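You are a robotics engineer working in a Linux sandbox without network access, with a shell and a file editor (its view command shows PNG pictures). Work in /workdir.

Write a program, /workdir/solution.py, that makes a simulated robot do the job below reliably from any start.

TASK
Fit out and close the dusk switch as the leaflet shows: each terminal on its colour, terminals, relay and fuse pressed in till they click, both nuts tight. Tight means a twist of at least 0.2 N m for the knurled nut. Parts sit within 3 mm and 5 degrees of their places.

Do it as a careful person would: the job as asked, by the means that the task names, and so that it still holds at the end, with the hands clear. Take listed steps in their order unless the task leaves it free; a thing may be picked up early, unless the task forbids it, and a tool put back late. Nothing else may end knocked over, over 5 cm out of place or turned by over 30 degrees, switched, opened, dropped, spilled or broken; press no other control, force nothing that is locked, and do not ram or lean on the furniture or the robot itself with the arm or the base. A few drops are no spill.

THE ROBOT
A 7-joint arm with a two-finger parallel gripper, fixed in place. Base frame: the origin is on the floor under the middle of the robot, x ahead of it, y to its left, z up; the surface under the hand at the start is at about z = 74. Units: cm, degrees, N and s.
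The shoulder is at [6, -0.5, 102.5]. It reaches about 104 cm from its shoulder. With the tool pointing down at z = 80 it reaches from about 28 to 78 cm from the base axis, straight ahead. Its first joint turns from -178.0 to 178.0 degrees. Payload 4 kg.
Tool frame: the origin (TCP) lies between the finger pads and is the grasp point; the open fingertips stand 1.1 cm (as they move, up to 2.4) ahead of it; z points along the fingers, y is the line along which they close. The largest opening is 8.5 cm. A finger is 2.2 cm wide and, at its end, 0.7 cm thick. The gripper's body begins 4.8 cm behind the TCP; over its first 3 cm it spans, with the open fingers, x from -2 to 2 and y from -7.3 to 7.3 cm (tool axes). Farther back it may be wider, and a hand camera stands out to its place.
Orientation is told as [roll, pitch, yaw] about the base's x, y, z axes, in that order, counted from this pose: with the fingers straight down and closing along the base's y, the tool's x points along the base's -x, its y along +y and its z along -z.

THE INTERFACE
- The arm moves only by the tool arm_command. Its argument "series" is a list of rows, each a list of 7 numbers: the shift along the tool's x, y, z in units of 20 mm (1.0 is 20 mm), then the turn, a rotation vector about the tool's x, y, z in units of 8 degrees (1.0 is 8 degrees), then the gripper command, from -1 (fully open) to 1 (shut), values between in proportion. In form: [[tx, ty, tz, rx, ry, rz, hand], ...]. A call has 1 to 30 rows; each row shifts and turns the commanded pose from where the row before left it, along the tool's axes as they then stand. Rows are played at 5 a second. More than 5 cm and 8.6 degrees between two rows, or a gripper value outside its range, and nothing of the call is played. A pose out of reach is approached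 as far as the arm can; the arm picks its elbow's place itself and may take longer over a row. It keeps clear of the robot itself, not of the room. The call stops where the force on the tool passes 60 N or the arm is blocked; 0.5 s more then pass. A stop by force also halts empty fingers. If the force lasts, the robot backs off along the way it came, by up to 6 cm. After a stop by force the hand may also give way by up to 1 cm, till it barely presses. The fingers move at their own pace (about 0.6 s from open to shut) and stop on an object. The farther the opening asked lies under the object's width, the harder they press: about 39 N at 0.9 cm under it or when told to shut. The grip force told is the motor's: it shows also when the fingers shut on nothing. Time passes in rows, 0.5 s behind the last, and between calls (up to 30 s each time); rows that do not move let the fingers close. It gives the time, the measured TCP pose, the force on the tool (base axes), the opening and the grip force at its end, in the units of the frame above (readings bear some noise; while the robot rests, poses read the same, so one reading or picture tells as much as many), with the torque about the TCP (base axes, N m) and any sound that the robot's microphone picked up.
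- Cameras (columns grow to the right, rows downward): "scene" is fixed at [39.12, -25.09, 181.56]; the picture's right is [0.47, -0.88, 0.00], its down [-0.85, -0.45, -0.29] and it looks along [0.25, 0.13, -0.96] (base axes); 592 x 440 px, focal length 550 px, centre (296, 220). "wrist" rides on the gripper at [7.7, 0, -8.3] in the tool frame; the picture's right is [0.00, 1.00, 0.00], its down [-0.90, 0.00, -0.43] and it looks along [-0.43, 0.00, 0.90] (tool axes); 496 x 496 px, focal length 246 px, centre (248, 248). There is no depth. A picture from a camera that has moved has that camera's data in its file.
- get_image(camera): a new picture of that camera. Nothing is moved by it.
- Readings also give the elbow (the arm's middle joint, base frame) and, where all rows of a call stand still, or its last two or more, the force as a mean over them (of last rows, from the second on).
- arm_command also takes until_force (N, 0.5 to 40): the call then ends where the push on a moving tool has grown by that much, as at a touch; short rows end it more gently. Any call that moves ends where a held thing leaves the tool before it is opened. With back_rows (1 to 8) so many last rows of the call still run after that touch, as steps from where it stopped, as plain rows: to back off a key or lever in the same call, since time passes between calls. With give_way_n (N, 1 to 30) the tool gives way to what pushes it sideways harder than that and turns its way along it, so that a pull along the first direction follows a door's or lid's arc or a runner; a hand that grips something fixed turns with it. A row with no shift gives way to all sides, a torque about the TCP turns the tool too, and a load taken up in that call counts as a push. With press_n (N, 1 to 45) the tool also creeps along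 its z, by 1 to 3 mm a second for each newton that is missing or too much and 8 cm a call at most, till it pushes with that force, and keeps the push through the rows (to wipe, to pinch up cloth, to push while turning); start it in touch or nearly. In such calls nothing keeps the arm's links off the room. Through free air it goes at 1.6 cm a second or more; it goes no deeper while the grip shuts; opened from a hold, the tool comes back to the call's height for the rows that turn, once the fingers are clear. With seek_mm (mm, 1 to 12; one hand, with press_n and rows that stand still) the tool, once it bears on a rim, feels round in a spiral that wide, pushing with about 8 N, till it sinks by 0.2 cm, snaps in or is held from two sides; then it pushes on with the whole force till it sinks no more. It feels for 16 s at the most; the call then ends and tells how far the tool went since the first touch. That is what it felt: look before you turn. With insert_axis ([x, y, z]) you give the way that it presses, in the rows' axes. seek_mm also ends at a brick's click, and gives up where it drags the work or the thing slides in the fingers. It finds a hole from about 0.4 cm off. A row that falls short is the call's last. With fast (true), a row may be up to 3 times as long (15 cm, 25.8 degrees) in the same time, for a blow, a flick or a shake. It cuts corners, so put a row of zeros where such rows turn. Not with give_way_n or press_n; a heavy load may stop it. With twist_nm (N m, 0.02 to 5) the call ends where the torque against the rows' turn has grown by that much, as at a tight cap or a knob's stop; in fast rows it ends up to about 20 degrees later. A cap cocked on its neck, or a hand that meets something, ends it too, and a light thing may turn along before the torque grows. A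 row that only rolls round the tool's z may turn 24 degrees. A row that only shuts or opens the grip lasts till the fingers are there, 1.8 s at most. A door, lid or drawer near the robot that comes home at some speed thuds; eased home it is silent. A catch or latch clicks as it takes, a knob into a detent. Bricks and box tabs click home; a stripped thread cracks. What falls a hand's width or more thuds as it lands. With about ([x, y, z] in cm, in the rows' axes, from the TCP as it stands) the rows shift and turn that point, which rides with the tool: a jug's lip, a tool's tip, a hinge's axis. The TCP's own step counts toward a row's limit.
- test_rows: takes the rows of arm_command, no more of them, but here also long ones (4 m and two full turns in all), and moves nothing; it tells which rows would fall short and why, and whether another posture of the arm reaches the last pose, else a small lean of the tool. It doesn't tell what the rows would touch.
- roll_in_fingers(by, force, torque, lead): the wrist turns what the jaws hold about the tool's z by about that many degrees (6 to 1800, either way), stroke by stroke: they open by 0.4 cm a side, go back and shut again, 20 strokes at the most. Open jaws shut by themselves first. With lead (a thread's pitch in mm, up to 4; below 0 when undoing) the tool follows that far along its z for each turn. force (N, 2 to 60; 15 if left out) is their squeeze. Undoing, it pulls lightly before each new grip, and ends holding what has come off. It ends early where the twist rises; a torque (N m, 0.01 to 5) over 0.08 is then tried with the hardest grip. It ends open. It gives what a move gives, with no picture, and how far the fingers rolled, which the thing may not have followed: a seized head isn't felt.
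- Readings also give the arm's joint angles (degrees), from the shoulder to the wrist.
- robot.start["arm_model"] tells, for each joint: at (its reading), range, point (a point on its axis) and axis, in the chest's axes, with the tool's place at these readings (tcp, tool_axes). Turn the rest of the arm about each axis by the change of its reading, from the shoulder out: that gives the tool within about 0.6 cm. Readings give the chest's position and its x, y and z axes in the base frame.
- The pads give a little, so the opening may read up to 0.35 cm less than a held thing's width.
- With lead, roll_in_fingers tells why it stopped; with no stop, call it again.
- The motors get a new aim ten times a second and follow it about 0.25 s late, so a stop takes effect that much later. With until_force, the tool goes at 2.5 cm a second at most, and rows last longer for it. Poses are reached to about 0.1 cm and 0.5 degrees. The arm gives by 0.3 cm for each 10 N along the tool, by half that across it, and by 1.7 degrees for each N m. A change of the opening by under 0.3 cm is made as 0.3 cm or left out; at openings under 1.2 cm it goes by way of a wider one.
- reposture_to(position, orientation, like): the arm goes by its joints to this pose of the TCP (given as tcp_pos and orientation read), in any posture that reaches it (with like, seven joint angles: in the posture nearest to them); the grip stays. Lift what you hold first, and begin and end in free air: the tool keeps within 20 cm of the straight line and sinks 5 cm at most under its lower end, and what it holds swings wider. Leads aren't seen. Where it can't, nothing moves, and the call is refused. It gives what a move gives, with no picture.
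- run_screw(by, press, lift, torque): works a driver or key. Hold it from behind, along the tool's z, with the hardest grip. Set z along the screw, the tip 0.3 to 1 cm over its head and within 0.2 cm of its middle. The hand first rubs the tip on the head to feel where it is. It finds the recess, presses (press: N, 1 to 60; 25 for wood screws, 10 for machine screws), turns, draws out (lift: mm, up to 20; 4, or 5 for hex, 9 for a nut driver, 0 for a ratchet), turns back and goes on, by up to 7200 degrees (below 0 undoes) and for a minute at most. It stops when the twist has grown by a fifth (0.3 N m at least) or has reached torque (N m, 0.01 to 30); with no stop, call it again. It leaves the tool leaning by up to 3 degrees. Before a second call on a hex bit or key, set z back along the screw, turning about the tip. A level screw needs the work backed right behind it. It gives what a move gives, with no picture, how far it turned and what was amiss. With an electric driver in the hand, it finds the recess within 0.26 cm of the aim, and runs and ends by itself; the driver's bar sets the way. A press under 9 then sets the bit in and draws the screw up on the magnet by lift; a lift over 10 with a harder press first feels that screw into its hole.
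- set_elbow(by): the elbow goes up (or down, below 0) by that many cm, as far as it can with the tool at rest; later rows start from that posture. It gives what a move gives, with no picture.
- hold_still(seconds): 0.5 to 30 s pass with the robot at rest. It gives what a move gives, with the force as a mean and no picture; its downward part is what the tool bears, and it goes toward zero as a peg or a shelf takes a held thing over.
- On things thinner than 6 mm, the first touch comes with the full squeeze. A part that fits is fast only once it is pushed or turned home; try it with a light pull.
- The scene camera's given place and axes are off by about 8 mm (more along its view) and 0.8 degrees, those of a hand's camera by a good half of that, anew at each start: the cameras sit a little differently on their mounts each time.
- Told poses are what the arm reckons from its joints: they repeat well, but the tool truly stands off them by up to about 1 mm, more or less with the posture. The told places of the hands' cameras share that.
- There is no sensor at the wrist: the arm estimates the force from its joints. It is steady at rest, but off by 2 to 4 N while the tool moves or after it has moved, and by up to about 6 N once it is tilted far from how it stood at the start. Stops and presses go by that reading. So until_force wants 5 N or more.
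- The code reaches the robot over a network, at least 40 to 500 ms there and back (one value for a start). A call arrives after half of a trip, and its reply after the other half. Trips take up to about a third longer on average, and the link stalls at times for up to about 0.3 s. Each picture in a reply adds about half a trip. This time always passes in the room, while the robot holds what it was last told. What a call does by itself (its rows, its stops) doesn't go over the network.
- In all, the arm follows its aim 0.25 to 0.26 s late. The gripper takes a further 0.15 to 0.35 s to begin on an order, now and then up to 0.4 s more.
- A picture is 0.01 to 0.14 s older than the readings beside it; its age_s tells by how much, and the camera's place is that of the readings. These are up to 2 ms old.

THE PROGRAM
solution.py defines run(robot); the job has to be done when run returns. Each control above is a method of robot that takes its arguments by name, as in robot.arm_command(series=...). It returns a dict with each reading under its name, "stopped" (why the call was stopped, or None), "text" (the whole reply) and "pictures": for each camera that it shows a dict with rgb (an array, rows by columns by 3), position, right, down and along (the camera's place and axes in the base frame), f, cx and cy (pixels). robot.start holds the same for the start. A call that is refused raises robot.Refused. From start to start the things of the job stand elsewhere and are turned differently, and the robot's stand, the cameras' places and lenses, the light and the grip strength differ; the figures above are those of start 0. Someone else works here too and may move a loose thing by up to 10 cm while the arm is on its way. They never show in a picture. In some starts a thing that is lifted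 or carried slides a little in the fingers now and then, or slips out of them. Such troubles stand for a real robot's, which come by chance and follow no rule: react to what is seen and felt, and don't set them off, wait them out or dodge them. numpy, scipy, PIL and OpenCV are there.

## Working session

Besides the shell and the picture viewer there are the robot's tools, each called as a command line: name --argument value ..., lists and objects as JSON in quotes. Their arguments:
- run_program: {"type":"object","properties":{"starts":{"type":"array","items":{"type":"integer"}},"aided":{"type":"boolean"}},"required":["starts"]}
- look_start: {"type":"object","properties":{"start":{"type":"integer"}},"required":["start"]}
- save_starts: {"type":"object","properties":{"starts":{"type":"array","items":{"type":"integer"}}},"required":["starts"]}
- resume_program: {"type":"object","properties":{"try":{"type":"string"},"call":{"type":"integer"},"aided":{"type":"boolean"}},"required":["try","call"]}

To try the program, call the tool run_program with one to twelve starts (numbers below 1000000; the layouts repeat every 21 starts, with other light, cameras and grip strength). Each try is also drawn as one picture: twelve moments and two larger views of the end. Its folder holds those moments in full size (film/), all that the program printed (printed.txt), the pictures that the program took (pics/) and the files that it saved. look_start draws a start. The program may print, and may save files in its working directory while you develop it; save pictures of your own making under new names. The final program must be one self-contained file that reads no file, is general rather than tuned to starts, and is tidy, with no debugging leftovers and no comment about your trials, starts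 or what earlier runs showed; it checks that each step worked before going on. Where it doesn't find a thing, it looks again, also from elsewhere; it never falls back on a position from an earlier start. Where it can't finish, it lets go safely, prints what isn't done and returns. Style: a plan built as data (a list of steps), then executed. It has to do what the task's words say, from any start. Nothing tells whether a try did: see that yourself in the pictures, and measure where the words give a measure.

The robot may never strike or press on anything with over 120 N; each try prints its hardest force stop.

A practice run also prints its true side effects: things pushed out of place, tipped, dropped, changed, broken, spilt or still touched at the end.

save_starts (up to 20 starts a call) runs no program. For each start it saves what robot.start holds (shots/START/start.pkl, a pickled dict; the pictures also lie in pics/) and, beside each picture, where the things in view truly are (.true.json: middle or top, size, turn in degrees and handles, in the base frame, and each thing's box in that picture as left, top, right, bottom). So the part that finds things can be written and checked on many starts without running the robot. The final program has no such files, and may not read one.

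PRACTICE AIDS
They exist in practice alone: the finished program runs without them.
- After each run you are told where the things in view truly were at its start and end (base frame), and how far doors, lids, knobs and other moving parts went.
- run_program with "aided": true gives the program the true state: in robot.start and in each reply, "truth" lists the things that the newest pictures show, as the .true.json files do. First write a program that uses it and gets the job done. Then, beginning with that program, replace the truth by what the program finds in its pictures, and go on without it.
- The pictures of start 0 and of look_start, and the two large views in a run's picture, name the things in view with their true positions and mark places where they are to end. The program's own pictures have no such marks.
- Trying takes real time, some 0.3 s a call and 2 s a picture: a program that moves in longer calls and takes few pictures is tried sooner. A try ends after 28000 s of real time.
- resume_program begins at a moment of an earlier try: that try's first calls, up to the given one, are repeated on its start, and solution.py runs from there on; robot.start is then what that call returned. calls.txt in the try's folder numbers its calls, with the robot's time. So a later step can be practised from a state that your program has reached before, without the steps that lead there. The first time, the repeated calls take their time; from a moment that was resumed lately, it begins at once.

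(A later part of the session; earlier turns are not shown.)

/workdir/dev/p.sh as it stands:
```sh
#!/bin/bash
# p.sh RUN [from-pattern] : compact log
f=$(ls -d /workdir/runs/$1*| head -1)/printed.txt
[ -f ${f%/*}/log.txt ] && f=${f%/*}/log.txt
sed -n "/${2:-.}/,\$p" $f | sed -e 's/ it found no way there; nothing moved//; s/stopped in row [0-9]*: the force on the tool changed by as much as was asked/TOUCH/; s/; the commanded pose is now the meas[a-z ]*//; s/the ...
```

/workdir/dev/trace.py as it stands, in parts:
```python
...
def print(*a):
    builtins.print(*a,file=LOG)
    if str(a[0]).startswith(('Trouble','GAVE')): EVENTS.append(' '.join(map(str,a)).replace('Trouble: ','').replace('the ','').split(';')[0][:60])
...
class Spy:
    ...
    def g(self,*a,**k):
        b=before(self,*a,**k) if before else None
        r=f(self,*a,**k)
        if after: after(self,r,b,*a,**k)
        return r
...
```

run_program --starts '[1,2,4,5,6,7,8,9]' --aided true

```text
start 1: the program ran to its end; ended at 2961 s after 1298 calls; force stops 0; side effects: none; picture: runs/020_start1/film.png
truly, at the start (base frame, cm): dusk switch case middle [65.9, -2.8, 78.0], turned -158.0 degrees; slide-in grommet middle [59.7, -37.8, 75.9], turned 39.0 degrees; slide-in grommet middle [57.3, -30.8, 75.9], turned 141.0 degrees; sensor lid middle [70.6, -27.7, 77.6], turned -94.0 degrees; rail terminal middle [64.3, 31.5, 75.5], turned 37.0 degrees; rail terminal middle [64.1, 12.8, 75.5], turned 168.0 degrees; rail terminal middle [47.6, 19.0, 74.6], turned 140.0 degrees; plug-in relay middle [48.1, 10.9, 75.5], turned 160.0 degrees; plug-in fuse middle [73.3, 29.8, 75.3], turned -150.0 degrees; knurled nut middle [65.9, -39.7, 75.1], turned 177.0 degrees; knurled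 nut middle [50.7, -32.4, 75.6], turned 6.0 degrees
truly, at the end (base frame, cm): dusk switch case middle [65.9, -2.8, 78.0], turned -158.0 degrees; slide-in grommet middle [59.6, -5.4, 77.0], turned 22.0 degrees; sensor lid middle [65.9, -2.8, 80.7], turned 22.0 degrees; knurled nut middle [63.8, 2.4, 81.5], turned -8.0 degrees; knurled nut middle [68.0, -8.0, 81.5], turned -48.0 degrees; electrics board middle [64.0, 21.0, 75.0], turned -90.0 degrees
fitted 10 calls 1297 clock 2960.5 cpu 70.547045945
arm didn't arrive: held thing left tool | black terminal isn't held as it should be | arm didn't arrive: held thing left tool | arm didn't arrive: held thing left tool | second nut isn't held as it should be | second nut isn't in its place | second nut isn't in its place

start 2: the program ran to its end; ended at 1908 s after 1003 calls; force stops 0; side effects: none; picture: runs/020_start2/film.png
truly, at the start (base frame, cm): dusk switch case middle [66.8, -7.7, 78.0], turned 33.0 degrees; slide-in grommet middle [70.2, -22.1, 74.6], turned -97.0 degrees; slide-in grommet middle [68.0, -30.6, 75.9], turned 153.0 degrees; sensor lid middle [67.7, -45.0, 77.6], turned 117.0 degrees; rail terminal middle [75.6, 26.4, 75.5], turned 31.0 degrees; rail terminal middle [49.9, 12.7, 75.5], turned 90.0 degrees; rail terminal middle [73.4, 9.9, 75.5], turned -15.0 degrees; plug-in relay middle [73.8, 19.7, 76.0], turned 117.0 degrees; plug-in fuse middle [63.9, 18.9, 75.3], turned -173.0 degrees; knurled nut middle [59.0, -30.5, 75.6], turned -72.0 degrees; knurled nut middle [49.5, -22.5, 74.9], turned 138.0 degrees; electrics board middle [63.0, 17.6, 75.0], turned -93.0 degrees
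truly, at the end (base frame, cm): dusk switch case middle [66.8, -7.7, 78.0], turned 33.0 degrees; slide-in grommet middle [61.1, -11.4, 77.0], turned -147.0 degrees; sensor lid middle [66.7, -7.7, 80.7], turned 33.0 degrees; knurled nut middle [63.7, -3.0, 81.5], turned -129.0 degrees; knurled nut middle [69.8, -12.4, 81.5], turned -176.0 degrees; electrics board middle [63.0, 17.6, 75.0], turned -93.0 degrees
fitted 10 calls 1001 clock 1908.5 cpu 55.222436442

start 4: the program ran to its end; ended at 3595 s after 1574 calls; force stops 0; side effects: none; picture: runs/020_start4/film.png
truly, at the start (base frame, cm): dusk switch case middle [56.6, -1.7, 78.0], turned 91.0 degrees; slide-in grommet middle [51.7, -26.3, 75.9], turned 121.0 degrees; slide-in grommet middle [58.2, -23.8, 75.9], turned -74.0 degrees; sensor lid middle [68.7, -36.4, 77.6], turned -4.0 degrees; rail terminal middle [68.0, 11.0, 75.5], turned -81.0 degrees; rail terminal middle [78.6, 22.2, 75.4], turned -2.0 degrees; rail terminal middle [64.4, 11.8, 75.5], turned -36.0 degrees; plug-in relay middle [74.8, 30.9, 76.0], turned -24.0 degrees; plug-in fuse middle [71.1, 33.1, 74.4], turned -104.0 degrees; knurled nut middle [68.8, -21.5, 75.6], turned -82.0 degrees; knurled nut middle [52.8, -17.1, 75.1], turned -8.0 degrees; electrics board middle [64.1, 20.5, 75.0], turned -92.0 degrees
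truly, at the end (base frame, cm): dusk switch case middle [56.6, -1.7, 78.0], turned 91.0 degrees; slide-in grommet middle [56.8, -8.5, 77.0], turned 91.0 degrees; sensor lid middle [56.7, -1.7, 80.7], turned 91.0 degrees; knurled nut middle [62.2, -1.6, 81.5], turned -77.0 degrees; knurled nut middle [51.0, -1.8, 81.5], turned 20.0 degrees; electrics board middle [64.1, 20.5, 75.0], turned -92.0 degrees
fitted 9 calls 1574 clock 3595.3 cpu 79.459866278
arm didn't arrive: held thing left tool | first nut isn't in its place | first nut isn't in its place | first nut isn't in its place | first nut isn't in its place | first nut isn't in its place | first nut isn't in its place | second nut isn't held as it should be | second nut isn't in its place | second nut isn't in its place | second nut isn't in its place | second nut isn't in its place | second nut isn't in its place | second nut isn't in its place | second nut isn't in its place | GAVE UP second nut

start 5: the program ran to its end; ended at 2147 s after 1036 calls; force stops 0; side effects: none; picture: runs/020_start5/film.png
truly, at the start (base frame, cm): dusk switch case middle [61.9, -4.7, 78.0], turned -148.0 degrees; slide-in grommet middle [69.9, -22.2, 75.9], turned -146.0 degrees; slide-in grommet middle [55.9, -26.5, 75.9], turned 93.0 degrees; sensor lid middle [80.1, -34.0, 77.6], turned 86.0 degrees; rail terminal middle [66.2, 11.6, 75.3], turned -70.0 degrees; rail terminal middle [78.7, 31.5, 75.5], turned 18.0 degrees; rail terminal middle [61.3, 19.0, 75.5], turned 23.0 degrees; plug-in relay middle [79.6, 13.9, 75.3], turned -86.0 degrees; plug-in fuse middle [64.9, 24.4, 75.3], turned 94.0 degrees; knurled nut middle [59.7, -40.8, 75.2], turned -165.0 degrees; knurled nut middle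 [54.2, -32.7, 75.1], turned -56.0 degrees; electrics board middle [66.7, 24.2, 75.0], turned -70.0 degrees
truly, at the end (base frame, cm): dusk switch case middle [61.9, -4.7, 78.0], turned -149.0 degrees; slide-in grommet middle [56.2, -8.2, 77.0], turned 31.0 degrees; sensor lid middle [62.0, -4.8, 80.8], turned 31.0 degrees; knurled nut middle [59.7, -40.8, 75.2], turned -165.0 degrees; knurled nut middle [64.9, -9.5, 81.5], turned -66.0 degrees; closing board middle [69.0, -29.0, 74.4], turned -90.0 degrees
fitted 8 calls 1036 clock 2146.9 cpu 53.929003439
first nut isn't in its place | first nut isn't where it was | first nut isn't where it was | first nut isn't where it was | first nut isn't where it was | first nut isn't where it was | first nut isn't where it was | first nut isn't where it was | GAVE UP first nut

start 6: the program ran to its end; ended at 2029 s after 943 calls; force stops 0; side effects: none; picture: runs/020_start6/film.png
truly, at the start (base frame, cm): dusk switch case middle [61.1, -3.7, 78.0], turned 8.0 degrees; slide-in grommet middle [53.6, -21.2, 75.9], turned 153.0 degrees; slide-in grommet middle [42.5, -34.4, 74.6], turned 93.0 degrees; sensor lid middle [59.3, -35.0, 77.6], turned -84.0 degrees; rail terminal middle [71.9, 24.3, 75.3], turned 2.0 degrees; rail terminal middle [54.4, 23.5, 75.5], turned -56.0 degrees; rail terminal middle [47.2, 12.2, 75.5], turned 128.0 degrees; plug-in relay middle [57.0, 29.3, 76.0], turned 32.0 degrees; plug-in fuse middle [55.3, 14.2, 75.3], turned -4.0 degrees; knurled nut middle [68.8, -18.3, 75.6], turned -88.0 degrees; knurled nut middle [46.1, -22.3, 75.6], turned -139.0 degrees; electrics board middle [57.3, 21.1, 75.0], turned -88.0 degrees; closing board middle [58.8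, -29.5, 74.4], turned -88.0 degrees
truly, at the end (base frame, cm): dusk switch case middle [61.1, -3.7, 78.0], turned 7.0 degrees; slide-in grommet middle [54.3, -4.6, 77.0], turned -172.0 degrees; sensor lid middle [61.1, -3.7, 80.7], turned 8.0 degrees; knurled nut middle [61.8, -9.3, 81.5], turned -62.0 degrees; knurled nut middle [60.4, 1.8, 81.5], turned 171.0 degrees; electrics board middle [57.3, 21.1, 75.0], turned -88.0 degrees; closing board middle [58.8, -29.5, 74.4], turned -88.0 degrees
fitted 10 calls 943 clock 2028.9 cpu 50.827320428
arm didn't arrive: held thing left tool

start 7: the program ran to its end; ended at 2842 s after 1310 calls; force stops 0; side effects: none; picture: runs/020_start7/film.png
truly, at the start (base frame, cm): dusk switch case middle [59.8, -4.8, 78.0], turned 167.0 degrees; slide-in grommet middle [63.6, -40.8, 75.9], turned 37.0 degrees; slide-in grommet middle [44.7, -24.7, 75.9], turned 150.0 degrees; sensor lid middle [63.1, -31.0, 77.6], turned -86.0 degrees; rail terminal middle [46.6, 13.6, 75.5], turned 178.0 degrees; rail terminal middle [54.8, 10.3, 75.5], turned -90.0 degrees; rail terminal middle [51.2, 11.1, 75.5], turned -132.0 degrees; plug-in relay middle [58.1, 16.0, 76.0], turned -170.0 degrees; plug-in fuse middle [66.9, 25.6, 75.3], turned -165.0 degrees; knurled nut middle [57.9, -19.6, 75.2], turned 155.0 degrees; knurled nut middle [45.9, -38.9, 75.6], turned -169.0 degrees; electrics board middle [58.6, 21.3, 75.0], turned -88.0 degrees; dusk switch leaflet middle [85.1, -2.6, 87.3], turned -89.0 degrees
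truly, at the end (base frame, cm): dusk switch case middle [59.8, -4.9, 78.0], turned 167.0 degrees; slide-in grommet middle [53.1, -3.3, 77.0], turned 166.0 degrees; sensor lid middle [59.7, -4.9, 80.7], turned -13.0 degrees; knurled nut middle [61.0, 0.6, 81.5], turned 94.0 degrees; knurled nut middle [58.5, -10.3, 81.5], turned 97.0 degrees; electrics board middle [58.6, 21.3, 75.0], turned -88.0 degrees; dusk switch leaflet middle [85.1, -2.6, 87.3], turned -89.0 degrees
fitted 10 calls 1165 clock 2842.3 cpu 59.389149041
there is no free way for arm | first nut isn't in its place

start 8: the program ran to its end; ended at 2980 s after 1462 calls; force stops 0; side effects: none; picture: runs/020_start8/film.png
truly, at the start (base frame, cm): dusk switch case middle [63.2, 0.2, 78.0], turned 158.0 degrees; slide-in grommet middle [51.8, -31.2, 75.9], turned 178.0 degrees; slide-in grommet middle [68.6, -12.8, 75.4], turned 1.0 degrees; sensor lid middle [68.3, -29.7, 77.6], turned 82.0 degrees; rail terminal middle [59.2, 35.1, 75.5], turned 1.0 degrees; rail terminal middle [70.7, 35.1, 75.5], turned 76.0 degrees; rail terminal middle [75.6, 29.1, 75.3], turned -5.0 degrees; plug-in relay middle [71.0, 30.0, 76.0], turned 9.0 degrees; plug-in fuse middle [72.3, 18.7, 75.3], turned -44.0 degrees; knurled nut middle [57.9, -28.6, 75.6], turned -176.0 degrees; knurled nut middle [50.8, -26.5, 75.6], turned -146.0 degrees; electrics board middle [60.8, 29.6, 75.0], turned -95.0 degrees
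truly, at the end (base frame, cm): dusk switch case middle [63.2, 0.2, 78.0], turned 158.0 degrees; slide-in grommet middle [56.9, 2.7, 77.0], turned -22.0 degrees; sensor lid middle [63.2, 0.3, 80.7], turned 158.0 degrees; knurled nut middle [65.3, 5.4, 81.5], turned -174.0 degrees; knurled nut middle [61.1, -5.0, 81.5], turned 133.0 degrees; electrics board middle [60.9, 29.6, 75.0], turned -95.0 degrees
fitted 10 calls 1460 clock 2980.4 cpu 65.508876917
arm didn't arrive: held thing left tool | relay doesn't enter its place | relay doesn't enter its place | relay doesn't enter its place | first nut isn't in its place | first nut isn't in its place | second nut isn't in its place | second nut isn't in its place | second nut isn't in its place

start 9: the program ran to its end; ended at 3305 s after 1382 calls; force stops 0; side effects: none; picture: runs/020_start9/film.png
truly, at the start (base frame, cm): dusk switch case middle [63.9, -13.3, 78.0], turned -36.0 degrees; slide-in grommet middle [63.7, -37.4, 75.9], turned -161.0 degrees; slide-in grommet middle [55.6, -38.9, 75.9], turned -155.0 degrees; sensor lid middle [75.4, -39.3, 77.6], turned 4.0 degrees; rail terminal middle [62.7, 22.9, 75.2], turned 90.0 degrees; rail terminal middle [78.1, 2.3, 75.5], turned -78.0 degrees; rail terminal middle [75.1, 18.7, 75.5], turned -91.0 degrees; plug-in relay middle [82.6, 16.8, 76.0], turned 173.0 degrees; plug-in fuse middle [55.7, 7.9, 75.3], turned -132.0 degrees; knurled nut middle [62.3, -44.8, 75.6], turned -72.0 degrees; knurled nut middle [67.3, -28.2, 75.6], turned 81.0 degrees; electrics board middle [69.0, 11.0, 75.0], turned -90.0 degrees
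truly, at the end (base frame, cm): dusk switch case middle [63.8, -13.3, 78.0], turned -36.0 degrees; slide-in grommet middle [58.3, -9.3, 77.0], turned 144.0 degrees; sensor lid middle [63.8, -13.3, 80.7], turned 144.0 degrees; knurled nut middle [67.1, -8.8, 81.5], turned -18.0 degrees; knurled nut middle [60.5, -17.8, 81.5], turned 95.0 degrees; electrics board middle [69.0, 11.0, 75.0], turned -90.0 degrees
fitted 9 calls 1380 clock 3304.6 cpu 66.058772241
lid isn't where it was | first nut isn't where it was | first nut isn't where it was | first nut isn't in its place | first nut isn't where it was | second nut isn't in its place | second nut isn't in its place | second nut isn't in its place | second nut isn't in its place | second nut isn't in its place | second nut isn't in its place | second nut isn't in its place | second nut isn't in its place | GAVE UP second nut
```

```bash
cd /workdir; ls -la --time-style=full-iso runs/020_*/printed.txt | awk '{print $7,$9}'; for s in 1 2 4 5 6 7 8 9; do echo "=== $s"; W=150 dev/p.sh 020_start$s | grep "inspect.*\(nut\|lid\|grommet\).*\(incase\|GONE\)" | sed 's/inspect //; s/d\[[^]]*\] //; s/incase//;s/yaw[^ ]* //' | awk 'NR<=9'; done
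```

```text
09:50:26.611421463 runs/020_start1/printed.txt
09:39:47.919398120 runs/020_start2/printed.txt
10:03:08.767449320 runs/020_start4/printed.txt
09:39:05.507396570 runs/020_start5/printed.txt
09:39:54.247398351 runs/020_start6/printed.txt
09:48:37.727417484 runs/020_start7/printed.txt
09:56:52.539435569 runs/020_start8/printed.txt
10:01:28.040707074 runs/020_start9/printed.txt
=== 1
#941 first grommet m1.02/2 lean0.0 [6.84 0.05 3.03] true[-0.01 0.01 -0.04] tilt0
#995 second grommet m0.98/2 lean0.0 [-6.78 -0.07 3.02] true[-0.03 0.04 -0.02] tilt0
#1050 lid m0.96/2 lean0.5 [-0.05 -0.04 4.03] true[-0.01 -0.03 -0.01] tilt0
#1102 first nut m0.95/2 lean0.0 [-0.05 5.61 7.79] true[-0.05 -0.03 -0.03] tilt0
#1215 second nut m0.98/2 lean2.2 [-0.08 -5.62 7.8] true[-0.03 0. -0.04] tilt0
#1236 second nut m0.87/2 lean3.3 [-0.06 -5.62 7.8] true[-0.02 0.01 -0.04] tilt0
#1255 second nut m0.91/2 lean0.0 [-0.09 -5.64 7.84] true[-0.04 -0.03 -0.08] tilt0
#1276 second nut m0.92/2 lean0.0 [-0.08 -5.64 7.78] true[-0.03 -0.03 -0.02] tilt0
#1294 second nut m0.88/2 lean0.0 [-0.1 -5.65 7.8] true[-0.04 -0.04 -0.04] tilt0
=== 2
#776 first grommet m0.89/2 lean0.0 [6.81 0.05 2.91] true[-0.03 -0.04 0.] tilt0
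#815 second grommet m0.88/2 lean0.0 [-6.77 0.06 2.96] true[0.02 -0.05 -0.06] tilt0
#900 lid m0.91/2 lean0.0 [-0.06 0.02 3.94] true[0.02 0.01 -0.04] tilt0
#954 first nut m0.94/2 lean0.0 [0.06 5.64 7.73] true[-0.05 -0.05 -0.09] tilt0
#998 second nut m0.92/2 lean0.0 [0.05 -5.61 7.75] true[-0.03 -0.04 -0.1] tilt0
=== 4
#760 first grommet m0.91/2 lean0.0 [6.81 -0.04 2.95] true[0.1 0.1 0.06] tilt0
#807 second grommet m0.96/2 lean0.0 [-6.91 -0.04 3.] true[0.08 0.05 0.02] tilt0
#921 lid m0.95/2 lean0.0 [-0.06 0.04 3.98] true[0.03 0.04 0.04] tilt0
#1005 first nut m0.88/2 lean0.0 [-0.12 5.65 7.68] true[0.07 0.09 0.06] tilt0
#1025 first nut m0.91/2 lean0.0 [-0.1 5.64 7.66] true[0.06 0.08 0.08] tilt0
#1043 first nut m0.96/2 lean3.2 [-0.07 5.67 7.75] true[0.1 0.06 -0.01] tilt0
#1063 first nut m0.95/2 lean4.8 [-0.09 5.63 7.68] true[0.05 0.08 0.06] tilt0
#1082 first nut m0.95/2 lean5.1 [-0.11 5.67 7.71] true[0.08 0.1 0.03] tilt0
#1102 first nut m0.91/2 lean0.0 [-0.11 5.63 7.67] true[0.05 0.08 0.07] tilt0
=== 5
#693 first grommet m1.02/2 lean0.0 [6.8 0.07 3.05] true[0. 0.06 0.02] tilt0
#740 second grommet m1.02/2 lean0.0 [-6.8 -0.04 3.04] true[-0.06 0.05 0.02] tilt0
#813 lid m0.93/2 lean0.0 [0.09 0.04 4.03] true[-0.05 0.02 0.03] tilt0
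#858 first nut m0.86/2 lean0.0 [-0.12 5.63 7.88] true[-0.04 -0.03 -0.05] tilt0
#878 first nut m0.81/2 lean0.0 [-0.1 5.64 7.83] true[-0.02 -0.02 -0.] tilt0
#903 first nut m0.84/2 lean0.0 [-0.06 5.68 7.76] true[-0.01 0.04 0.06] tilt0
#928 first nut m0.93/2 lean0.0 [-0.12 5.65 7.81] true[-0.04 -0.01 0.01] tilt0
#953 first nut m0.90/2 lean0.0 [-0.09 5.64 7.82] true[-0.02 -0.01 0.01] tilt0
#978 first nut m0.88/2 lean0.0 [-0.08 5.65 7.81] true[-0.02 0.01 0.01] tilt0
=== 6
#745 first grommet m0.94/2 lean0.0 [6.79 -0.04 3.03] true[0.06 -0.08 0.03] tilt0
#789 second grommet m0.97/2 lean0.0 [-6.89 0.08 3.08] true[0.06 -0.05 0.03] tilt0
#832 lid m0.94/2 lean0.0 [0.1 0.06 4.04] true[-0.05 -0.08 0.07] tilt0
#879 first nut m0.91/2 lean0.0 [0.05 5.67 7.86] true[0.01 -0.13 0.01] tilt0
#940 second nut m0.94/2 lean0.0 [0. -5.64 7.84] true[-0.05 -0.08 0.02] tilt0
=== 7
#903 first grommet m0.96/2 lean0.0 [6.78 0.03 2.96] true[-0.02 0.01 0.07] tilt0
#947 second grommet m0.79/2 lean0.0 [-6.84 0.06 2.99] true[-0.07 -0.04 0.11] tilt0
#990 lid m0.79/2 lean0.0 [-0.02 0.01 4.02] true[-0.06 0.01 0.07] tilt0
#1045 first nut m0.91/2 lean0.0 [-0.03 5.62 7.81] true[-0.04 -0.02 0.05] tilt0
#1065 first nut m0.90/2 lean0.0 [-0.03 5.59 7.84] true[-0.05 -0.04 0.02] tilt0
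#1084 first nut m0.91/2 lean0.0 [-0. 5.63 7.83] true[-0.01 -0.01 0.04] tilt0
#1162 second nut m0.88/2 lean0.0 [-0.01 -5.66 7.87] true[-0.03 -0.03 -0.01] tilt0
=== 8
#1074 first grommet m0.92/2 lean0.0 [6.83 0.01 3.01] true[0.03 -0.03 -0.02] tilt0
#1116 second grommet m0.87/2 lean0.0 [-6.88 -0.03 3.04] true[-0.02 0. 0.04] tilt0
#1160 lid m0.95/2 lean0.0 [-0.05 -0.1 4.05] true[-0.01 0.03 0.04] tilt0
#1205 first nut m0.94/2 lean4.1 [-0.06 5.61 7.81] true[-0.01 -0.01 0.02] tilt0
#1225 first nut m0.94/2 lean0.0 [-0.06 5.62 7.8] true[-0.01 0.01 0.04] tilt0
#1243 first nut m0.93/2 lean4.2 [-0.05 5.62 7.83] true[0. -0.01 0.01] tilt0
#1263 first nut m0.95/2 lean4.3 [-0.08 5.66 7.77] true[-0.01 0.05 0.07] tilt0
#1281 first nut m0.91/2 lean0.0 [-0.07 5.65 7.74] true[-0.01 0.05 0.1] tilt0
#1342 second nut m0.94/2 lean3.0 [-0. -5.73 7.84] true[-0.01 -0.03 -0.03] tilt0
=== 9
#713 first grommet m0.92/2 lean0.0 [6.78 -0.13 2.89] true[0.06 -0.07 0.1] tilt0
#754 second grommet m1.00/2 lean0.0 [-6.76 0.04 3.01] true[0.1 -0.04 -0.02] tilt0
#764 lid GONE from [75.33 -39.2 74.85]
#863 lid m0.93/2 lean0.0 [0.09 -0.05 3.99] true[0.12 -0.01 0.01] tilt0
#985 first nut m0.83/2 lean0.0 [0.01 5.69 7.79] true[0.06 -0.08 -0.04] tilt0
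#1005 first nut m0.89/2 lean0.0 [0.01 5.72 7.78] true[0.04 -0.1 -0.02] tilt0
#1030 first nut m0.91/2 lean0.0 [0.04 5.68 7.78] true[0.04 -0.06 -0.03] tilt0
#1051 first nut m0.88/2 lean0.0 [0.03 5.74 7.8] true[0.01 -0.11 -0.05] tilt0
#1093 second nut m0.81/2 lean0.0 [-0.03 -5.65 7.74] true[0.13 -0.04 0.02] tilt0
```

```bash
cd /workdir; t(){ W=190 dev/p.sh 020_start$1 | grep -B$3 -A$4 -m${5:-1} "$2"; echo; }; t 1 "blackT isn't held" 5 5; t 1 "nut isn't held" 8 4; t 4 "nut isn't held" 8 4; t 7 "no free way" 5 6; t 9 "lid isn't where" 2 6;  t 9 "nut isn't where" 3 3 2; grep -h REFUSED runs/020*/log.txt | sed 's/.*moved//' | head -30
```

```text
#166 identify black [47.6 -9.6 75.7] blackT lean90 true[-0.01 -0.02 -0.06] tilt90
#172 inspect blackT m1.12/2 d[0. -0.02 -0.04] lean90.0 true[-0.02 0. -0.01] tilt90
plan blackT at[47.32 -8.2 74.61] lean90 w2.6/3.8/3.8 tilt 25>65 goal[48. -5.95 75.5] lean0 0s
 #183 arm_ [46.89 -9.12 82.87] F [-2. -0. -1.] w 1.56 stopped in row 5: the held thing left the tool
 hold 1.56 2.6 0.1
Trouble: the blackT isn't held as it should be
#197 round: case support 0.88 [0.02 0.04] missing ['blackT']
#207 identify black [48.8 -4.8 74.9] blackT lean90 true[-0.05 0.04 -0.03] tilt90
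#213 inspect blackT m1.12/2 d[-0.01 -0.01 0.01] lean90.0 true[-0.04 0.05 -0.04] tilt90
plan blackT at[48.74 -5.05 74.64] lean90 w2.6/3.8/3.8 tilt 25>65 goal[48. -5.95 75.5] lean0 0s
#226 sight blackT d[-0.01 0. 0.] ry0.3 e0.87 true[-0.03 0.04 0.01] tilt90/90

 #1093 arm_ [67.94 -8.01 83.57] F [-1. -0. 0.] w 3.79 
 #1094 arm_ [67.91 -8.03 89.15] F [-2. -0. -0.] w 3.84 
#1102 inspect first nut m0.95/2 d[0.03 0.08 0.01] lean0.0 incase[-0.05 5.61 7.79] yaw-57.0 true[-0.05 -0.03 -0.03] tilt0
== first nut #1102 clock 2301 cpu 65
#1109 inspect second nut m1.19/2 d[-0.01 -0.01 -0.02] lean38.9 true[-0.01 -0.05 0.05] tilt39
plan second nut at[65.91 -39.81 75.24] lean39 w2.6/3.8/3.8 tilt 18>30 goal[39. -26.95 75.] lean0 0s
 #1119 arm_ [63.85 -40.88 82.78] F [-2. 0. -1.] w 1.61 stopped in row 5: the held thing left the tool
 hold 1.61 2.64 0.0
Trouble: the second nut isn't held as it should be
#1133 round: case support 0.87 [0.03 0.1] missing ['second nut']
#1142 identify yellow [64.8 -40. 74.9] second nut lean18 true[0.01 -0.07 -0.06] tilt18
#1148 inspect second nut m1.15/2 d[0.01 -0.01 -0.02] lean18.2 true[0. -0.06 -0.04] tilt18
plan second nut at[64.6 -39.72 75.18] lean18 w2.6/3.8/3.8 tilt 11>15 goal[39. -26.95 75.] lean0 0s

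 #1231 arm_ [50.98 -1.84 83.5] F [-1. 0. 2.] w 3.85 
 #1232 arm_ [51. -1.78 89.07] F [-2. -0. 0.] w 3.85 
#1239 inspect first nut m0.94/2 d[-0.03 0. 0.01] lean0.0 incase[-0.07 5.67 7.7] yaw-89.7 true[0.09 0.04 0.04] tilt0
== first nut #1239 clock 2502 cpu 68
#1245 inspect second nut m1.13/2 d[0.03 0.05 0.01] lean0.0 true[0.04 -0.07 0.02] tilt0
plan second nut at[68.76 -21.43 75.83] lean0 w2.6/3.8/3.8 tilt 0>0 goal[62.18 -1.63 81.76] lean0 FINAL 0s
 #1254 arm_ [68.81 -21.49 82.21] F [1. 1. 1.] w 1.65 stopped in row 5: the held thing left the tool
 hold 1.65 2.64 0.0
Trouble: the second nut isn't held as it should be
#1268 round: case support 0.79 [0.13 0.03] missing ['second nut']
#1277 identify yellow [69.6 -21.2 75.7] second nut lean0 true[-0.01 0.02 0.03] tilt0
#1283 inspect second nut m1.11/2 d[-0. -0.01 0.06] lean0.0 true[-0.01 0.03 -0.02] tilt0
plan second nut at[68.91 -21.33 75.87] lean0 w2.6/3.8/3.8 tilt 0>0 goal[62.18 -1.63 81.76] lean0 FINAL 0s

 REFUSED reposture_to from [81. 40. 28. 103. 9. 53. -59.] [35. 28. 84.] to [132. 66. 57. 118. 18. 29. -118.] [29. 35. 84.]
 REFUSED reposture_to from [31. 15. 1. 88. -0. 77. 0.] [42. 21. 105.] to [132. 66. 57. 118. 18. 29. -118.] [29. 35. 84.]
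 REFUSED reposture_to from [81. 40. 29. 103. 9. 53. -58.] [35. 28. 84.] to [132. 66. 57. 118. 18. 29. -118.] [29. 35. 84.]
 REFUSED reposture_to from [31. 15. 1. 88. -0. 77. 0.] [42. 21. 105.] to [132. 66. 57. 118. 18. 29. -118.] [29. 35. 84.]
 REFUSED reposture_to from [81. 40. 28. 103. 9. 53. -59.] [35. 28. 84.] to [132. 66. 57. 118. 18. 29. -118.] [29. 35. 84.]
Trouble: there is no free way for the arm
#726 round: case support 0.77 [0.02 0.05] missing []
#733 inspect fuse m1.16/2 d[-0.01 0.01 0.] lean90.0 true[0.02 -0.01 -0.06] tilt90
plan fuse at[32.98 34.49 74.46] lean90 w2.9/4.1/4.1 tilt 0>0 goal[33. 34.46 74.42] lean90 1s
#745 sight fuse d[-0.02 0.02 -0.] ry2.8 e0.85 true[0.03 0.01 0.03] tilt90/87
#749 sight fuse d[-0.01 0.01 -0.] ry0.3 e0.85 true[-0.03 0.02 0.07] tilt93/90
#762 inspect fuse m1.19/2 d[-0.03 0.02 -0.11] lean90.0 true[0.04 0.02 -0.01] tilt90

== second grommet #754 clock 1235 cpu 44
#764 inspect lid GONE from [75.33 -39.2 74.85]
Trouble: the lid isn't where it was
#784 inspect lid m1.14/2 d[-0.01 -0.02 0.04] lean0.0 true[0.13 -0.11 0.04] tilt0
#784 round: case support 0.80 [0.04 0.16] missing []
#790 inspect lid m1.14/2 d[0.01 0.02 0.02] lean0.0 true[0.12 -0.12 0.02] tilt0
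plan lid at[75.48 -34.98 74.88] lean0 w3.2/4.4/4.4 tilt 15>15 goal[39. -27.48 74.] lean0 0s
#802 sight lid d[-0.04 -0.03 0.01] ry-0.6 e0.76 true[0.1 -0.14 0.11] tilt0/1
#806 sight lid d[0.06 -0.03 0.] ry0.3 e0.76 true[0.06 0. 0.05] tilt1/1

#884 sight first nut d[0.01 -0.01 0.] ry-0.0 e0.71 true[0.05 -0.04 -0.06] tilt1/0
#896 inspect first nut m1.09/2 d[-0.01 0.03 -0.09] lean0.0 true[0.03 -0.1 -0.03] tilt0
plan first nut at[38.97 -27.4 74.98] lean0 w2.6/3.8/3.8 tilt 0>0 goal[67.02 -8.67 81.75] lean0 FINAL 0s
Trouble: the first nut isn't where it was
#915 round: case support 0.80 [0.04 0.36] missing []
#921 inspect first nut m1.08/2 d[0.04 0. 0.02] lean0.0 true[-0.01 -0.11 -0.05] tilt0
plan first nut at[39.01 -27.39 75.] lean0 w2.6/3.8/3.8 tilt 0>0 goal[67.02 -8.67 81.75] lean0 FINAL 0s
Trouble: the first nut isn't where it was
#940 round: case support 0.77 [0.04 0.3] missing []
#946 inspect first nut m1.11/2 d[0. 0.01 0.04] lean0.0 true[-0.01 -0.12 -0.09] tilt0
plan first nut at[39.01 -27.38 75.04] lean0 w2.6/3.8/3.8 tilt 0>0 goal[67.02 -8.67 81.75] lean0 FINAL 0s

 from [ 52.  40.  16. 107.  30.  49.   4.] [45. 13. 83.] to [-65.  42. -25. 103. -33.  80. 141.] [40. -7. 96.]
 from [  7.  48. -14.  80.  41.  37. 117.] [72. 10. 84.] to [  54.   42.   24.  106.   35.   80. -144.] [40.  0. 95.]
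 from [  63.   35.   31.  114.   38.   70. -139.] [40.  0. 96.] to [ -2.  43. -30. 100.  74.  31.  97.] [66. 13. 85.]
 from [ 35.  30.  37. 128. -87.  27. -77.] [50. 11. 84.] to [ -6.  43. -25. 107. -38.  75. 143.] [29. 27. 95.]
 from [ 55.  42.  -2.  90.  14.  50. 104.] [38. 40. 82.] to [ 145.   36.   57.  125.   39.   52. -129.] [24. 29. 98.]
 from [ 99.  39.  26. 108.  27.  51. -14.] [29. 34. 86.] to [ 145.   36.   57.  125.   39.   52. -129.] [24. 29. 98.]
 from [ 99.  39.  26. 108.  27.  51. -14.] [29. 34. 86.] to [122.  37.  41. 117.  33.  52. -71.] [26. 32. 92.]
 from [ 53.  34.  -5.  90.  15.  57. 103.] [37. 39. 89.] to [ 145.   36.   57.  125.   39.   52. -129.] [24. 29. 98.]
 from [100.  35.  27. 108.  26.  54. -12.] [29. 33. 89.] to [ 145.   36.   57.  125.   39.   52. -129.] [24. 29. 98.]
 from [100.  35.  27. 108.  26.  54. -12.] [29. 33. 89.] to [122.  35.  42. 117.  32.  53. -70.] [26. 31. 93.]
 from [ 55.  23.  -5.  96.  12.  63. 104.] [33. 34. 96.] to [ 127.   60.   48.  118.   35.   33. -135.] [29. 35. 84.]
 from [ 90.  41.  20. 107.  25.  49. -16.] [30. 33. 83.] to [ 127.   60.   48.  118.   35.   33. -135.] [29. 35. 84.]
 from [108.  51.  34. 112.  30.  41. -75.] [30. 33. 81.] to [ 127.   60.   48.  118.   35.   33. -135.] [29. 35. 84.]
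 from [ 55.  22.  -4.  96.  12.  63. 104.] [33. 34. 96.] to [ 132.   49.   51.  121.   37.   40. -130.] [28. 34. 91.]
 from [ 93.  36.  22. 108.  26.  52. -14.] [30. 32. 87.] to [ 132.   49.   51.  121.   37.   40. -130.] [28. 34. 91.]
 from [112.  42.  36. 115.  32.  46. -72.] [29. 32. 87.] to [ 132.   49.   51.  121.   37.   40. -130.] [28. 34. 91.]
 from [ 30.  15.  -1.  88.   0.  77. -16.] [ 42.  21. 105.] to [ 127.   60.   48.  118.   35.   33. -135.] [29. 35. 84.]
 from [ 77.  37.  22. 103.  19.  55. -76.] [36. 28. 86.] to [ 127.   60.   48.  118.   35.   33. -135.] [29. 35. 84.]
 from [ 31.  15.   1.  88.  -0.  77. -15.] [ 42.  21. 105.] to [ 132.   49.   51.  121.   37.   40. -130.] [28. 34. 91.]
 from [ 81.  32.  25. 104.  19.  59. -73.] [35. 27. 90.] to [ 132.   49.   51.  121.   37.   40. -130.] [28. 34. 91.]
 from [ 31.  15.   2.  88.  -0.  77. -15.] [ 42.  21. 105.] to [ 145.   36.   57.  125.   39.   52. -129.] [24. 29. 98.]
 from [ 86.  25.  27. 106.  20.  65. -73.] [32. 25. 95.] to [ 145.   36.   57.  125.   39.   52. -129.] [24. 29. 98.]
 from [ 31.  15.   1.  88.   0.  77. -16.] [ 42.  21. 105.] to [ 127.   60.   48.  118.   35.   33. -135.] [29. 35. 84.]
 from [ 78.  37.  23. 103.  18.  55. -76.] [36. 28. 86.] to [ 127.   60.   48.  118.   35.   33. -135.] [29. 35. 84.]
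 from [ 31.  15.   1.  88.   0.  77. -15.] [ 42.  21. 105.] to [ 132.   49.   51.  121.   37.   40. -130.] [28. 34. 91.]
 from [ 81.  32.  25. 104.  19.  59. -73.] [35. 27. 90.] to [ 132.   49.   51.  121.   37.   40. -130.] [28. 34. 91.]
 from [ 31.  15.   1.  88.  -0.  77. -15.] [ 42.  21. 105.] to [ 145.   36.   57.  125.   39.   52. -129.] [24. 29. 98.]
 from [ 86.  25.  27. 107.  20.  65. -72.] [32. 25. 94.] to [ 145.   36.   57.  125.   39.   52. -129.] [24. 29. 98.]
 from [ 30.  15.  -0.  88.   0.  77. -15.] [ 42.  21. 105.] to [ 127.   60.   48.  118.   35.   33. -135.] [29. 35. 84.]
 from [ 78.  37.  23. 103.  18.  55. -76.] [36. 28. 86.] to [ 127.   60.   48.  118.   35.   33. -135.] [29. 35. 84.]
```

```bash
cd /workdir; W=180 dev/p.sh 020_start8 "== yellowT" | sed '/== relay/,$d' | grep -v "^ #[0-9]* arm_ \[" | head -90
```

```text
(no output)
```

```bash
cd /workdir; W=180 dev/p.sh 020_start8 "plan relay" | sed '/== relay/,$d' | grep -v "^ #[0-9]* arm_ \[" | head -64
```

```text
plan relay at[71.12 29.51 75.99] lean90 w2.6/3.8/3.8 tilt 30>60 goal[48. 9.77 76.38] lean0 1s
#489 sight relay d[-0.02 0.01 0.] ry1.7 e0.85 true[-0.02 0.03 0.03] tilt90/88
#494 sight relay d[-0.03 -0.01 0.29] ry-3.4 e0.86 true[-0. 0.01 0.03] tilt4/4
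#500 sight relay d[-0.04 -0. -0.] ry0.1 e0.86 true[-0.05 -0.04 0.07] tilt0/0
#513 inspect relay m1.02/2 d[0. 0.05 0.1] lean0.0 true[-0. -0.06 -0.01] tilt0
plan relay at[48. 9.76 76.41] lean0 w2.2/3.4/3.4 tilt 0>0 goal[59.9 -0.1 78.15] lean0 FINAL 0s
#527 sight relay d[-0.05 0.01 -0.] ry-0.9 e0.71 true[-0.02 0.03 0.05] tilt0/1
#531 sight relay d[-0.01 0. -0.] ry-0.6 e0.77 true[-0.11 0.07 0.07] tilt1/1 host d[0. 0. -0.02] 0.1 e0.89
#534 sight relay d[-0. 0.01 0.] ry1.4 e0.73 true[-0.1 -0.01 0.04] tilt2/2 host d[-0. 0. -0.01] 0.0 e0.89
#540 sight relay d[0.02 0.01 0.] ry0.7 e0.73 true[-0.03 -0.02 -0.04] tilt1/1 host d[-0.01 0.01 0.01] -0.0 e0.88
#546 sight relay d[-0.04 0. 0.] ry-0.4 e0.74 true[-0.1 -0.03 0.04] tilt0/0 host d[0.01 0.01 -0.01] 0.0 e0.88
 goal tool [59.83 -0.07 80.27]
 #550 arm_ {'until_force': 8} [59.85 -0.08 81.28] F [0. -1. 1.] w 2.21 TOUCH
 #551 arm_ {'press_n': 12, 'seek_mm': 3} [59.86 -0.04 81.03] F [1. -7. 7.] w 2.21 went: [-0.01, 0.04, -0.1]
#555 sight relay d[0.01 -0.01 0.] ry-0.1 e0.74 true[-0.12 0.01 -0.01] tilt0/0 host d[0.01 -0. 0.01] 0.0 e0.90
#561 sight relay d[-0. -0.01 0.] ry0.2 e0.75 true[-0.04 0.06 0.03] tilt0/0 host d[-0.01 -0.03 0.] -0.0 e0.89
#566 sight relay d[0.02 0.01 0.] ry0.4 e0.74 true[-0.09 0.01 -0.02] tilt0/0 host d[-0.01 0.02 -0.] 0.0 e0.87
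 goal tool [59.84 -0.07 80.29]
 #571 arm_ {'until_force': 8} [59.82 -0.09 81.2] F [-1. -3. 1.] w 2.21 TOUCH
 #572 arm_ {'press_n': 12, 'seek_mm': 3} [59.79 -0.06 81.04] F [-2. -6. 11.] w 2.21 went: [-0.01, 0.04, -0.14]
#576 sight relay d[-0.04 0. 0.] ry-0.3 e0.77 true[-0.11 -0. 0.05] tilt0/0 host d[0.03 -0.01 -0.] -0.0 e0.90
#582 sight relay d[0.02 -0.01 0.] ry0.3 e0.74 true[-0.07 0.04 0.05] tilt0/0 host d[-0.02 -0. -0.] 0.0 e0.88
 goal tool [59.83 -0.07 80.29]
 #587 arm_ {'until_force': 8} [59.84 -0.07 81.21] F [0. -3. 2.] w 2.21 TOUCH
 #588 arm_ {'press_n': 12, 'seek_mm': 3} [59.74 -0.04 81.04] F [4. -3. 7.] w 2.21 went: [-0.07, 0.0, -0.13]
Trouble: the relay doesn't enter its place
#608 round: case support 0.88 [0.05 0.19] missing []
#614 inspect relay m1.05/2 d[0.07 0.04 -0.02] lean0.0 true[-0.12 -0.03 0.02] tilt0
plan relay at[48.12 9.83 76.38] lean0 w2.2/3.4/3.4 tilt 0>0 goal[59.9 -0.1 78.12] lean0 FINAL 0s
#628 sight relay d[-0.07 0.01 -0.] ry-1.1 e0.69 true[0.03 -0. -0.04] tilt0/1
#632 sight relay d[-0. 0.01 0.] ry0.7 e0.76 true[-0.01 0.01 -0.05] tilt1/1 host d[-0.02 -0. -0.01] 0.0 e0.88
#638 sight relay d[0.04 -0. 0.] ry0.6 e0.67 true[0.03 0.05 -0.1] tilt1/1 host d[0.01 -0.01 0.01] -0.0 e0.88
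 goal tool [59.8 -0.08 80.26]
 #643 arm_ {'until_force': 8} [59.88 -0.14 81.46] F [2. -2. 0.] w 2.21 TOUCH
 #644 arm_ {'press_n': 12, 'seek_mm': 3} [59.66 -0.08 81.] F [9. 3. 7.] w 2.21 went: [-0.21, 0.03, -0.45]
#648 sight relay d[0.01 0. 0.] ry-0.4 e0.68 true[0.04 0. -0.09] tilt0/1 host d[-0.01 0.02 -0.01] 0.0 e0.89
#654 sight relay d[0. -0. 0.] ry0.5 e0.66 true[-0.01 -0.06 -0.14] tilt0/0 host d[-0.02 0.01 0.03] -0.0 e0.88
#660 sight relay d[-0.02 -0. 0.] ry-0.5 e0.69 true[-0.06 -0.03 -0.14] tilt0/1 host d[0.01 -0.02 -0.01] 0.0 e0.87
#666 sight relay d[-0.03 -0.01 0.] ry0.2 e0.65 true[0.02 0.02 -0.08] tilt0/0 host d[0.01 0. 0.02] -0.0 e0.88
 goal tool [59.76 -0.06 80.3]
 #671 arm_ {'until_force': 8} [59.73 -0.07 81.32] F [1. -4. 2.] w 2.21 TOUCH
 #672 arm_ {'press_n': 12, 'seek_mm': 3} [59.8 -0.06 81.14] F [-7. -4. 7.] w 2.21 went: [0.05, 0.02, -0.15]
#676 sight relay d[0.04 -0. 0.01] ry-0.2 e0.75 true[-0.04 0.02 -0.12] tilt0/0 host d[-0.02 -0.01 -0.01] -0.0 e0.87
#682 sight relay d[0. -0.01 0.] ry0.1 e0.66 true[0.04 0.04 -0.16] tilt0/0 host d[0.01 0. -0.01] -0.0 e0.87
 goal tool [59.8 -0.07 80.28]
 #687 arm_ {'until_force': 8} [59.77 -0.05 81.35] F [-0. -3. 2.] w 2.21 TOUCH
 #688 arm_ {'press_n': 12, 'seek_mm': 3} [59.62 -0.02 81.33] F [-1. -2. 2.] w 2.21 went: [-0.18, 0.02, 0.03] / stopped in row 2: it sank and bears again, or is held from two sides
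Trouble: the relay doesn't enter its place
#708 round: case support 0.87 [0.04 0.17] missing []
#714 inspect relay m1.07/2 d[0.02 0. -0.13] lean0.0 true[-0.02 -0.01 0.04] tilt0
plan relay at[48.02 9.81 76.36] lean0 w2.2/3.4/3.4 tilt 0>0 goal[59.87 -0.1 78.12] lean0 FINAL 0s
#729 sight relay d[-0.09 -0.01 -0.] ry-0.8 e0.75 true[0.03 0. 0.07] tilt0/1
#733 sight relay d[-0.06 0.01 -0.] ry1.3 e0.75 true[-0.06 0.01 0.07] tilt1/1 host d[0.03 0.01 0.01] 0.0 e0.87
#739 sight relay d[0.02 0.01 0.] ry0.2 e0.68 true[-0.06 0.03 0.] tilt1/0 host d[-0.01 -0.01 0.] -0.0 e0.87
#745 sight relay d[0. -0. 0.] ry0.1 e0.71 true[-0.11 0. 0.07] tilt1/0 host d[-0.02 0. -0.01] -0.0 e0.89
 goal tool [59.74 -0.05 80.32]
 #748 arm_ {'until_force': 8} [59.75 -0.05 81.26] F [1. -1. 2.] w 2.21 TOUCH
 #749 arm_ {'press_n': 12, 'seek_mm': 3} [59.69 -0.05 80.98] F [-0. -4. 7.] w 2.21 went: [-0.02, 0.01, -0.22]
#754 sight relay d[-0. -0.01 0.] ry-0.3 e0.73 true[-0.08 0.06 -0.] tilt1/0 host d[0. -0.01 0.] -0.0 e0.88
#760 sight relay d[-0.01 0.02 0.] ry0.1 e0.71 true[-0.09 -0.03 0.03] tilt0/0 host d[0.04 0.02 -0.] 0.1 e0.89
 goal tool [59.76 -0.03 80.33]
 #765 arm_ {'until_force': 8} [59.77 -0.07 81.22] F [1. -2. 2.] w 2.21 TOUCH
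 #766 arm_ {'press_n': 12, 'seek_mm': 3} [59.8 -0.01 81.04] F [-3. -6. 10.] w 2.21 went: [0.04, 0.05, -0.15]
#770 sight relay d[0.01 -0.01 0.] ry-0.2 e0.75 true[-0.03 0.04 0.01] tilt0/0 host d[-0.04 -0.01 -0.] -0.0 e0.89
```

```bash
cd /workdir; cat > dev/ins.py <<'EOF'
import re,glob,sys
rows={}
for f in sorted(glob.glob(f'/workdir/runs/{sys.argv[1]}*/log.txt')):
    cur=None; z=None
    for l in open(f):
        if m:=re.match(r'#\d+ sight (.*?) d\[',l): part=m[1].split()[-1]
        if m:=re.match(r'\s+goal tool \[(.*)\]',l): g=list(map(float,m[1].split())); cur=[f.split('start')[1].split('/')[0]+':']; rows.setdefault(part,[]).append(cur); held=True
        elif cur is not None and (m:=re.match(r" #\d+ (arm_|roll) (\{.*?\}) \[(.*?)\] F \[(.*?)\] w (\S+)(.*)",l)):
            o=eval(m[2]); p=list(map(float,m[3].split())); F=list(map(float,m[4].split()))
            k='S' if 'seek_mm' in o else 'T' if 'until_force' in o else 'R' if 'by' in o else '%d'%o['press_n']
            if float(m[5])<.3: cur.append('f'+k+'*'*('snap' in m[6])+(f'({F[0]:.0f})' if k!='T' else ''))
            else: cur.append(f"{k}{'*'*('snap' in m[6])}={p[2]-g[2]:.2f}"+(f'({F[0]:.0f})' if k in('30',) else ''))
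        elif l.startswith(('plan','Trouble','==')) or ' inspect ' in l: cur=None
for k,v in rows.items():
    if len(sys.argv)>2 and k not in sys.argv[2:]: continue
    print(k)
    for c in v: print('  ',*c)
EOF
python3 dev/ins.py 020 | cut -c1-150
```

```text
terminal
   1: T=0.19 14=0.17 20=0.16 25*=0.06
   1: T=0.13 14=0.11 20=0.10 25=0.10 30*=0.01(-7)
   1: T=0.15 14=0.13 20=0.12 25*=-0.01
   2: T=0.09 14=0.08 20=0.07 25=0.07 30=0.06(-7) 30=0.06(-6) fT f16(-4) f24(-4) f32*(-8)
   2: T=0.08 14=0.05 20*=-0.03
   2: T=0.15 14=0.14 20=0.14 25=0.13 30=0.01(-4) 30=-0.03(-4) fT f16(-5) f24(-7) f32*(-9)
   4: T=0.32 14=0.30 20*=0.22
   4: T=0.12 14=0.10 20=0.08 25*=0.01
   4: T=0.13 14=0.12 20=0.11 25=0.10 30=0.08(-6) 30*=-0.02(-5)
   5: T=0.23 14=0.22 20=0.22 25=0.21 30=0.20(-8) 30=0.20(-6) fT f16(-6) f24(-8) f32*(-9)
   5: T=0.22 14=0.20 20=0.19 25=0.19 30=0.18(-5) 30=0.18(-5) fT f16(-5) f24(-6) f32*(-8)
   5: T=0.18 14=0.16 20=0.15 25=0.13 30*=0.03(-9)
   6: T=0.22 14=0.20 20=0.20 25=0.19 30=0.18(-5) 30=0.18(-5) fT f16(-3) f24(-4) f32*(-10)
   6: T=0.24 14=0.22 20=0.21 25*=0.11
   6: T=0.19 14=0.18 20=0.18 25=0.17 30=0.14(-5) 30=0.11(-6) fT f16(-5) f24(-7) f32(-8) f39*(-10)
   7: T=0.17 14=0.16 20=0.15 25=0.15 30=0.14(-7) 30=0.14(-5) fT f16(-4) f24(-5) f32(-6) f39*(-10)
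   7: T=0.20 14=0.19 20=0.18 25=0.18 30=0.17(-5) 30=0.16(-4) fT f16(-4) f24(-5) f32(-8) f39(-8) f45(-9) f45*(-7)
   7: T=0.15 14=0.13 20=0.12 25=0.10 30=-0.04(-5) 30=-0.09(-4) fT f16(-4) f24(-5) f32(-6) f39(-8) f45(-8) f45(-7) f45*(-8)
   8: T=0.19 14=0.18 20=0.17 25=0.17 30=0.16(-7) 30=0.15(-5) fT f16(-5) f24(-6) f32(-8) f39(-8) f45*(-12)
   8: T=0.23 14=0.22 20=0.21 25*=0.11
   8: T=0.17 14=0.16 20=0.14 25=0.13 30*=-0.10(-6)
   9: T=0.19 14=0.17 20=0.16 25*=0.07
   9: T=0.18 14=0.17 20=0.16 25=0.15 30*=0.03(-8)
   9: T=0.11 14=0.09 20*=0.02
relay
   1: T=0.85 S=0.52 14=0.51 20=0.47 25=0.42 30*=-0.02(-6)
   2: T=0.79 S=0.49 14=0.49 20=0.44 25=0.37 30*=-0.08(-7)
   4: T=0.80 S=0.48 14=0.48 20=0.45 25=0.38 30*=-0.04(-8)
   5: T=0.88 S=0.55 14=0.54 20=0.51 25*=0.04
   6: T=0.92 S=0.59 14=0.59 20=0.54 25*=0.08
   7: T=0.77 S=0.28 14=0.27 20=0.16 25*=-0.22
   8: T=1.01 S=0.76
   8: T=0.91 S=0.75
   8: T=0.92 S=0.75
   8: T=1.20 S=0.74
   8: T=1.02 S=0.84
   8: T=1.07 S=1.05
   8: T=0.94 S=0.66
   8: T=0.89 S=0.71
   8: T=0.89 S=0.72
   8: T=0.97 S=0.77
   8: T=0.97 S=0.75
   8: T=0.93 S=0.59 14=0.58 20=0.50 25=0.43 30*=0.00(-7)
   9: T=0.84 S=0.50 14=0.50 20=0.45 25*=0.03
fuse
   1: T=0.07
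   1: T=0.62 14=0.44 20*=0.06
   2: T=0.13
   2: T=1.05 S=0.43 14=0.42 20=0.40 25=0.36 30=0.25(-5) 30=0.03(-5) fT f16(-1) f24*(-8)
   4: T=0.03
   4: T=0.81 S=0.40 14=0.39 20=0.38 25=0.36 30=0.31(-8) 30=0.31(-6) fT f16(-2) f24(-5) f32*(-7)
   5: T=0.05
   5: T=0.68 S*=0.15
   6: T=-0.02
   6: T=0.61 14=0.52 20*=0.04
   7: T=0.08
   7: T=0.50 14*=0.07
   8: T=0.16
   8: T=0.63 14=0.44 20*=-0.02
   9: T=0.10
   9: T=0.58 14=0.41 20*=0.00
grommet
   1: T=-0.01
   1: T=0.07
   2: T=0.09
   2: T=0.03
   4: T=0.10
   4: T=0.02
   5: T=0.10
   5: T=0.08
   6: T=0.08
   6: T=0.10
   7: T=0.05
   7: T=0.08
   8: T=1.86 S=0.08
   8: T=0.02
   9: T=0.09
   9: T=0.06
lid
   1: T=0.05
   2: T=0.02
   4: T=0.01
   5: T=-0.01
   6: T=0.05
   7: T=0.09
   8: T=0.00
   9: T=0.08
nut
   1: T=0.63 R=0.39 R=0.15 R=0.01 R=0.02
   1: T=0.64 R=0.33 R=0.14 R=0.10 R=0.07
   2: T=0.59 R=0.40 R=0.12 R=0.04 R=0.05
   2: T=0.58 R=0.29 R=0.03 R=-0.01 R=-0.01
   4: T=0.58 R=0.43 R=0.37 R=0.32 R=0.33
   4: T=0.63 R=0.55 R=0.50 R=0.42 R=0.44
   5: T=0.69 R=0.53 R=0.38 R=0.26 R=0.26
   6: T=0.68 R=0.43 R=0.24 R=0.15 R=0.15
   6: T=0.64 R=0.34 R=0.13 R=-0.07 R=-0.20
   7: T=0.67 R=0.41 R=0.28 R=0.15 R=0.16
   7: T=0.66 R=0.40 R=0.30 R=0.32 R=0.31 R=0.32
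   8: T=0.63 R=0.32 R=0.20 R=0.19 R=0.20
   8: T=0.66 R=0.42 R=0.25 R=0.25 R=0.24
   9: T=0.69 R=0.44 R=0.15 R=-0.05 R=-0.04
   9: T=0.64 R=0.46 R=0.22 R=0.11 R=0.12 R=0.10
```

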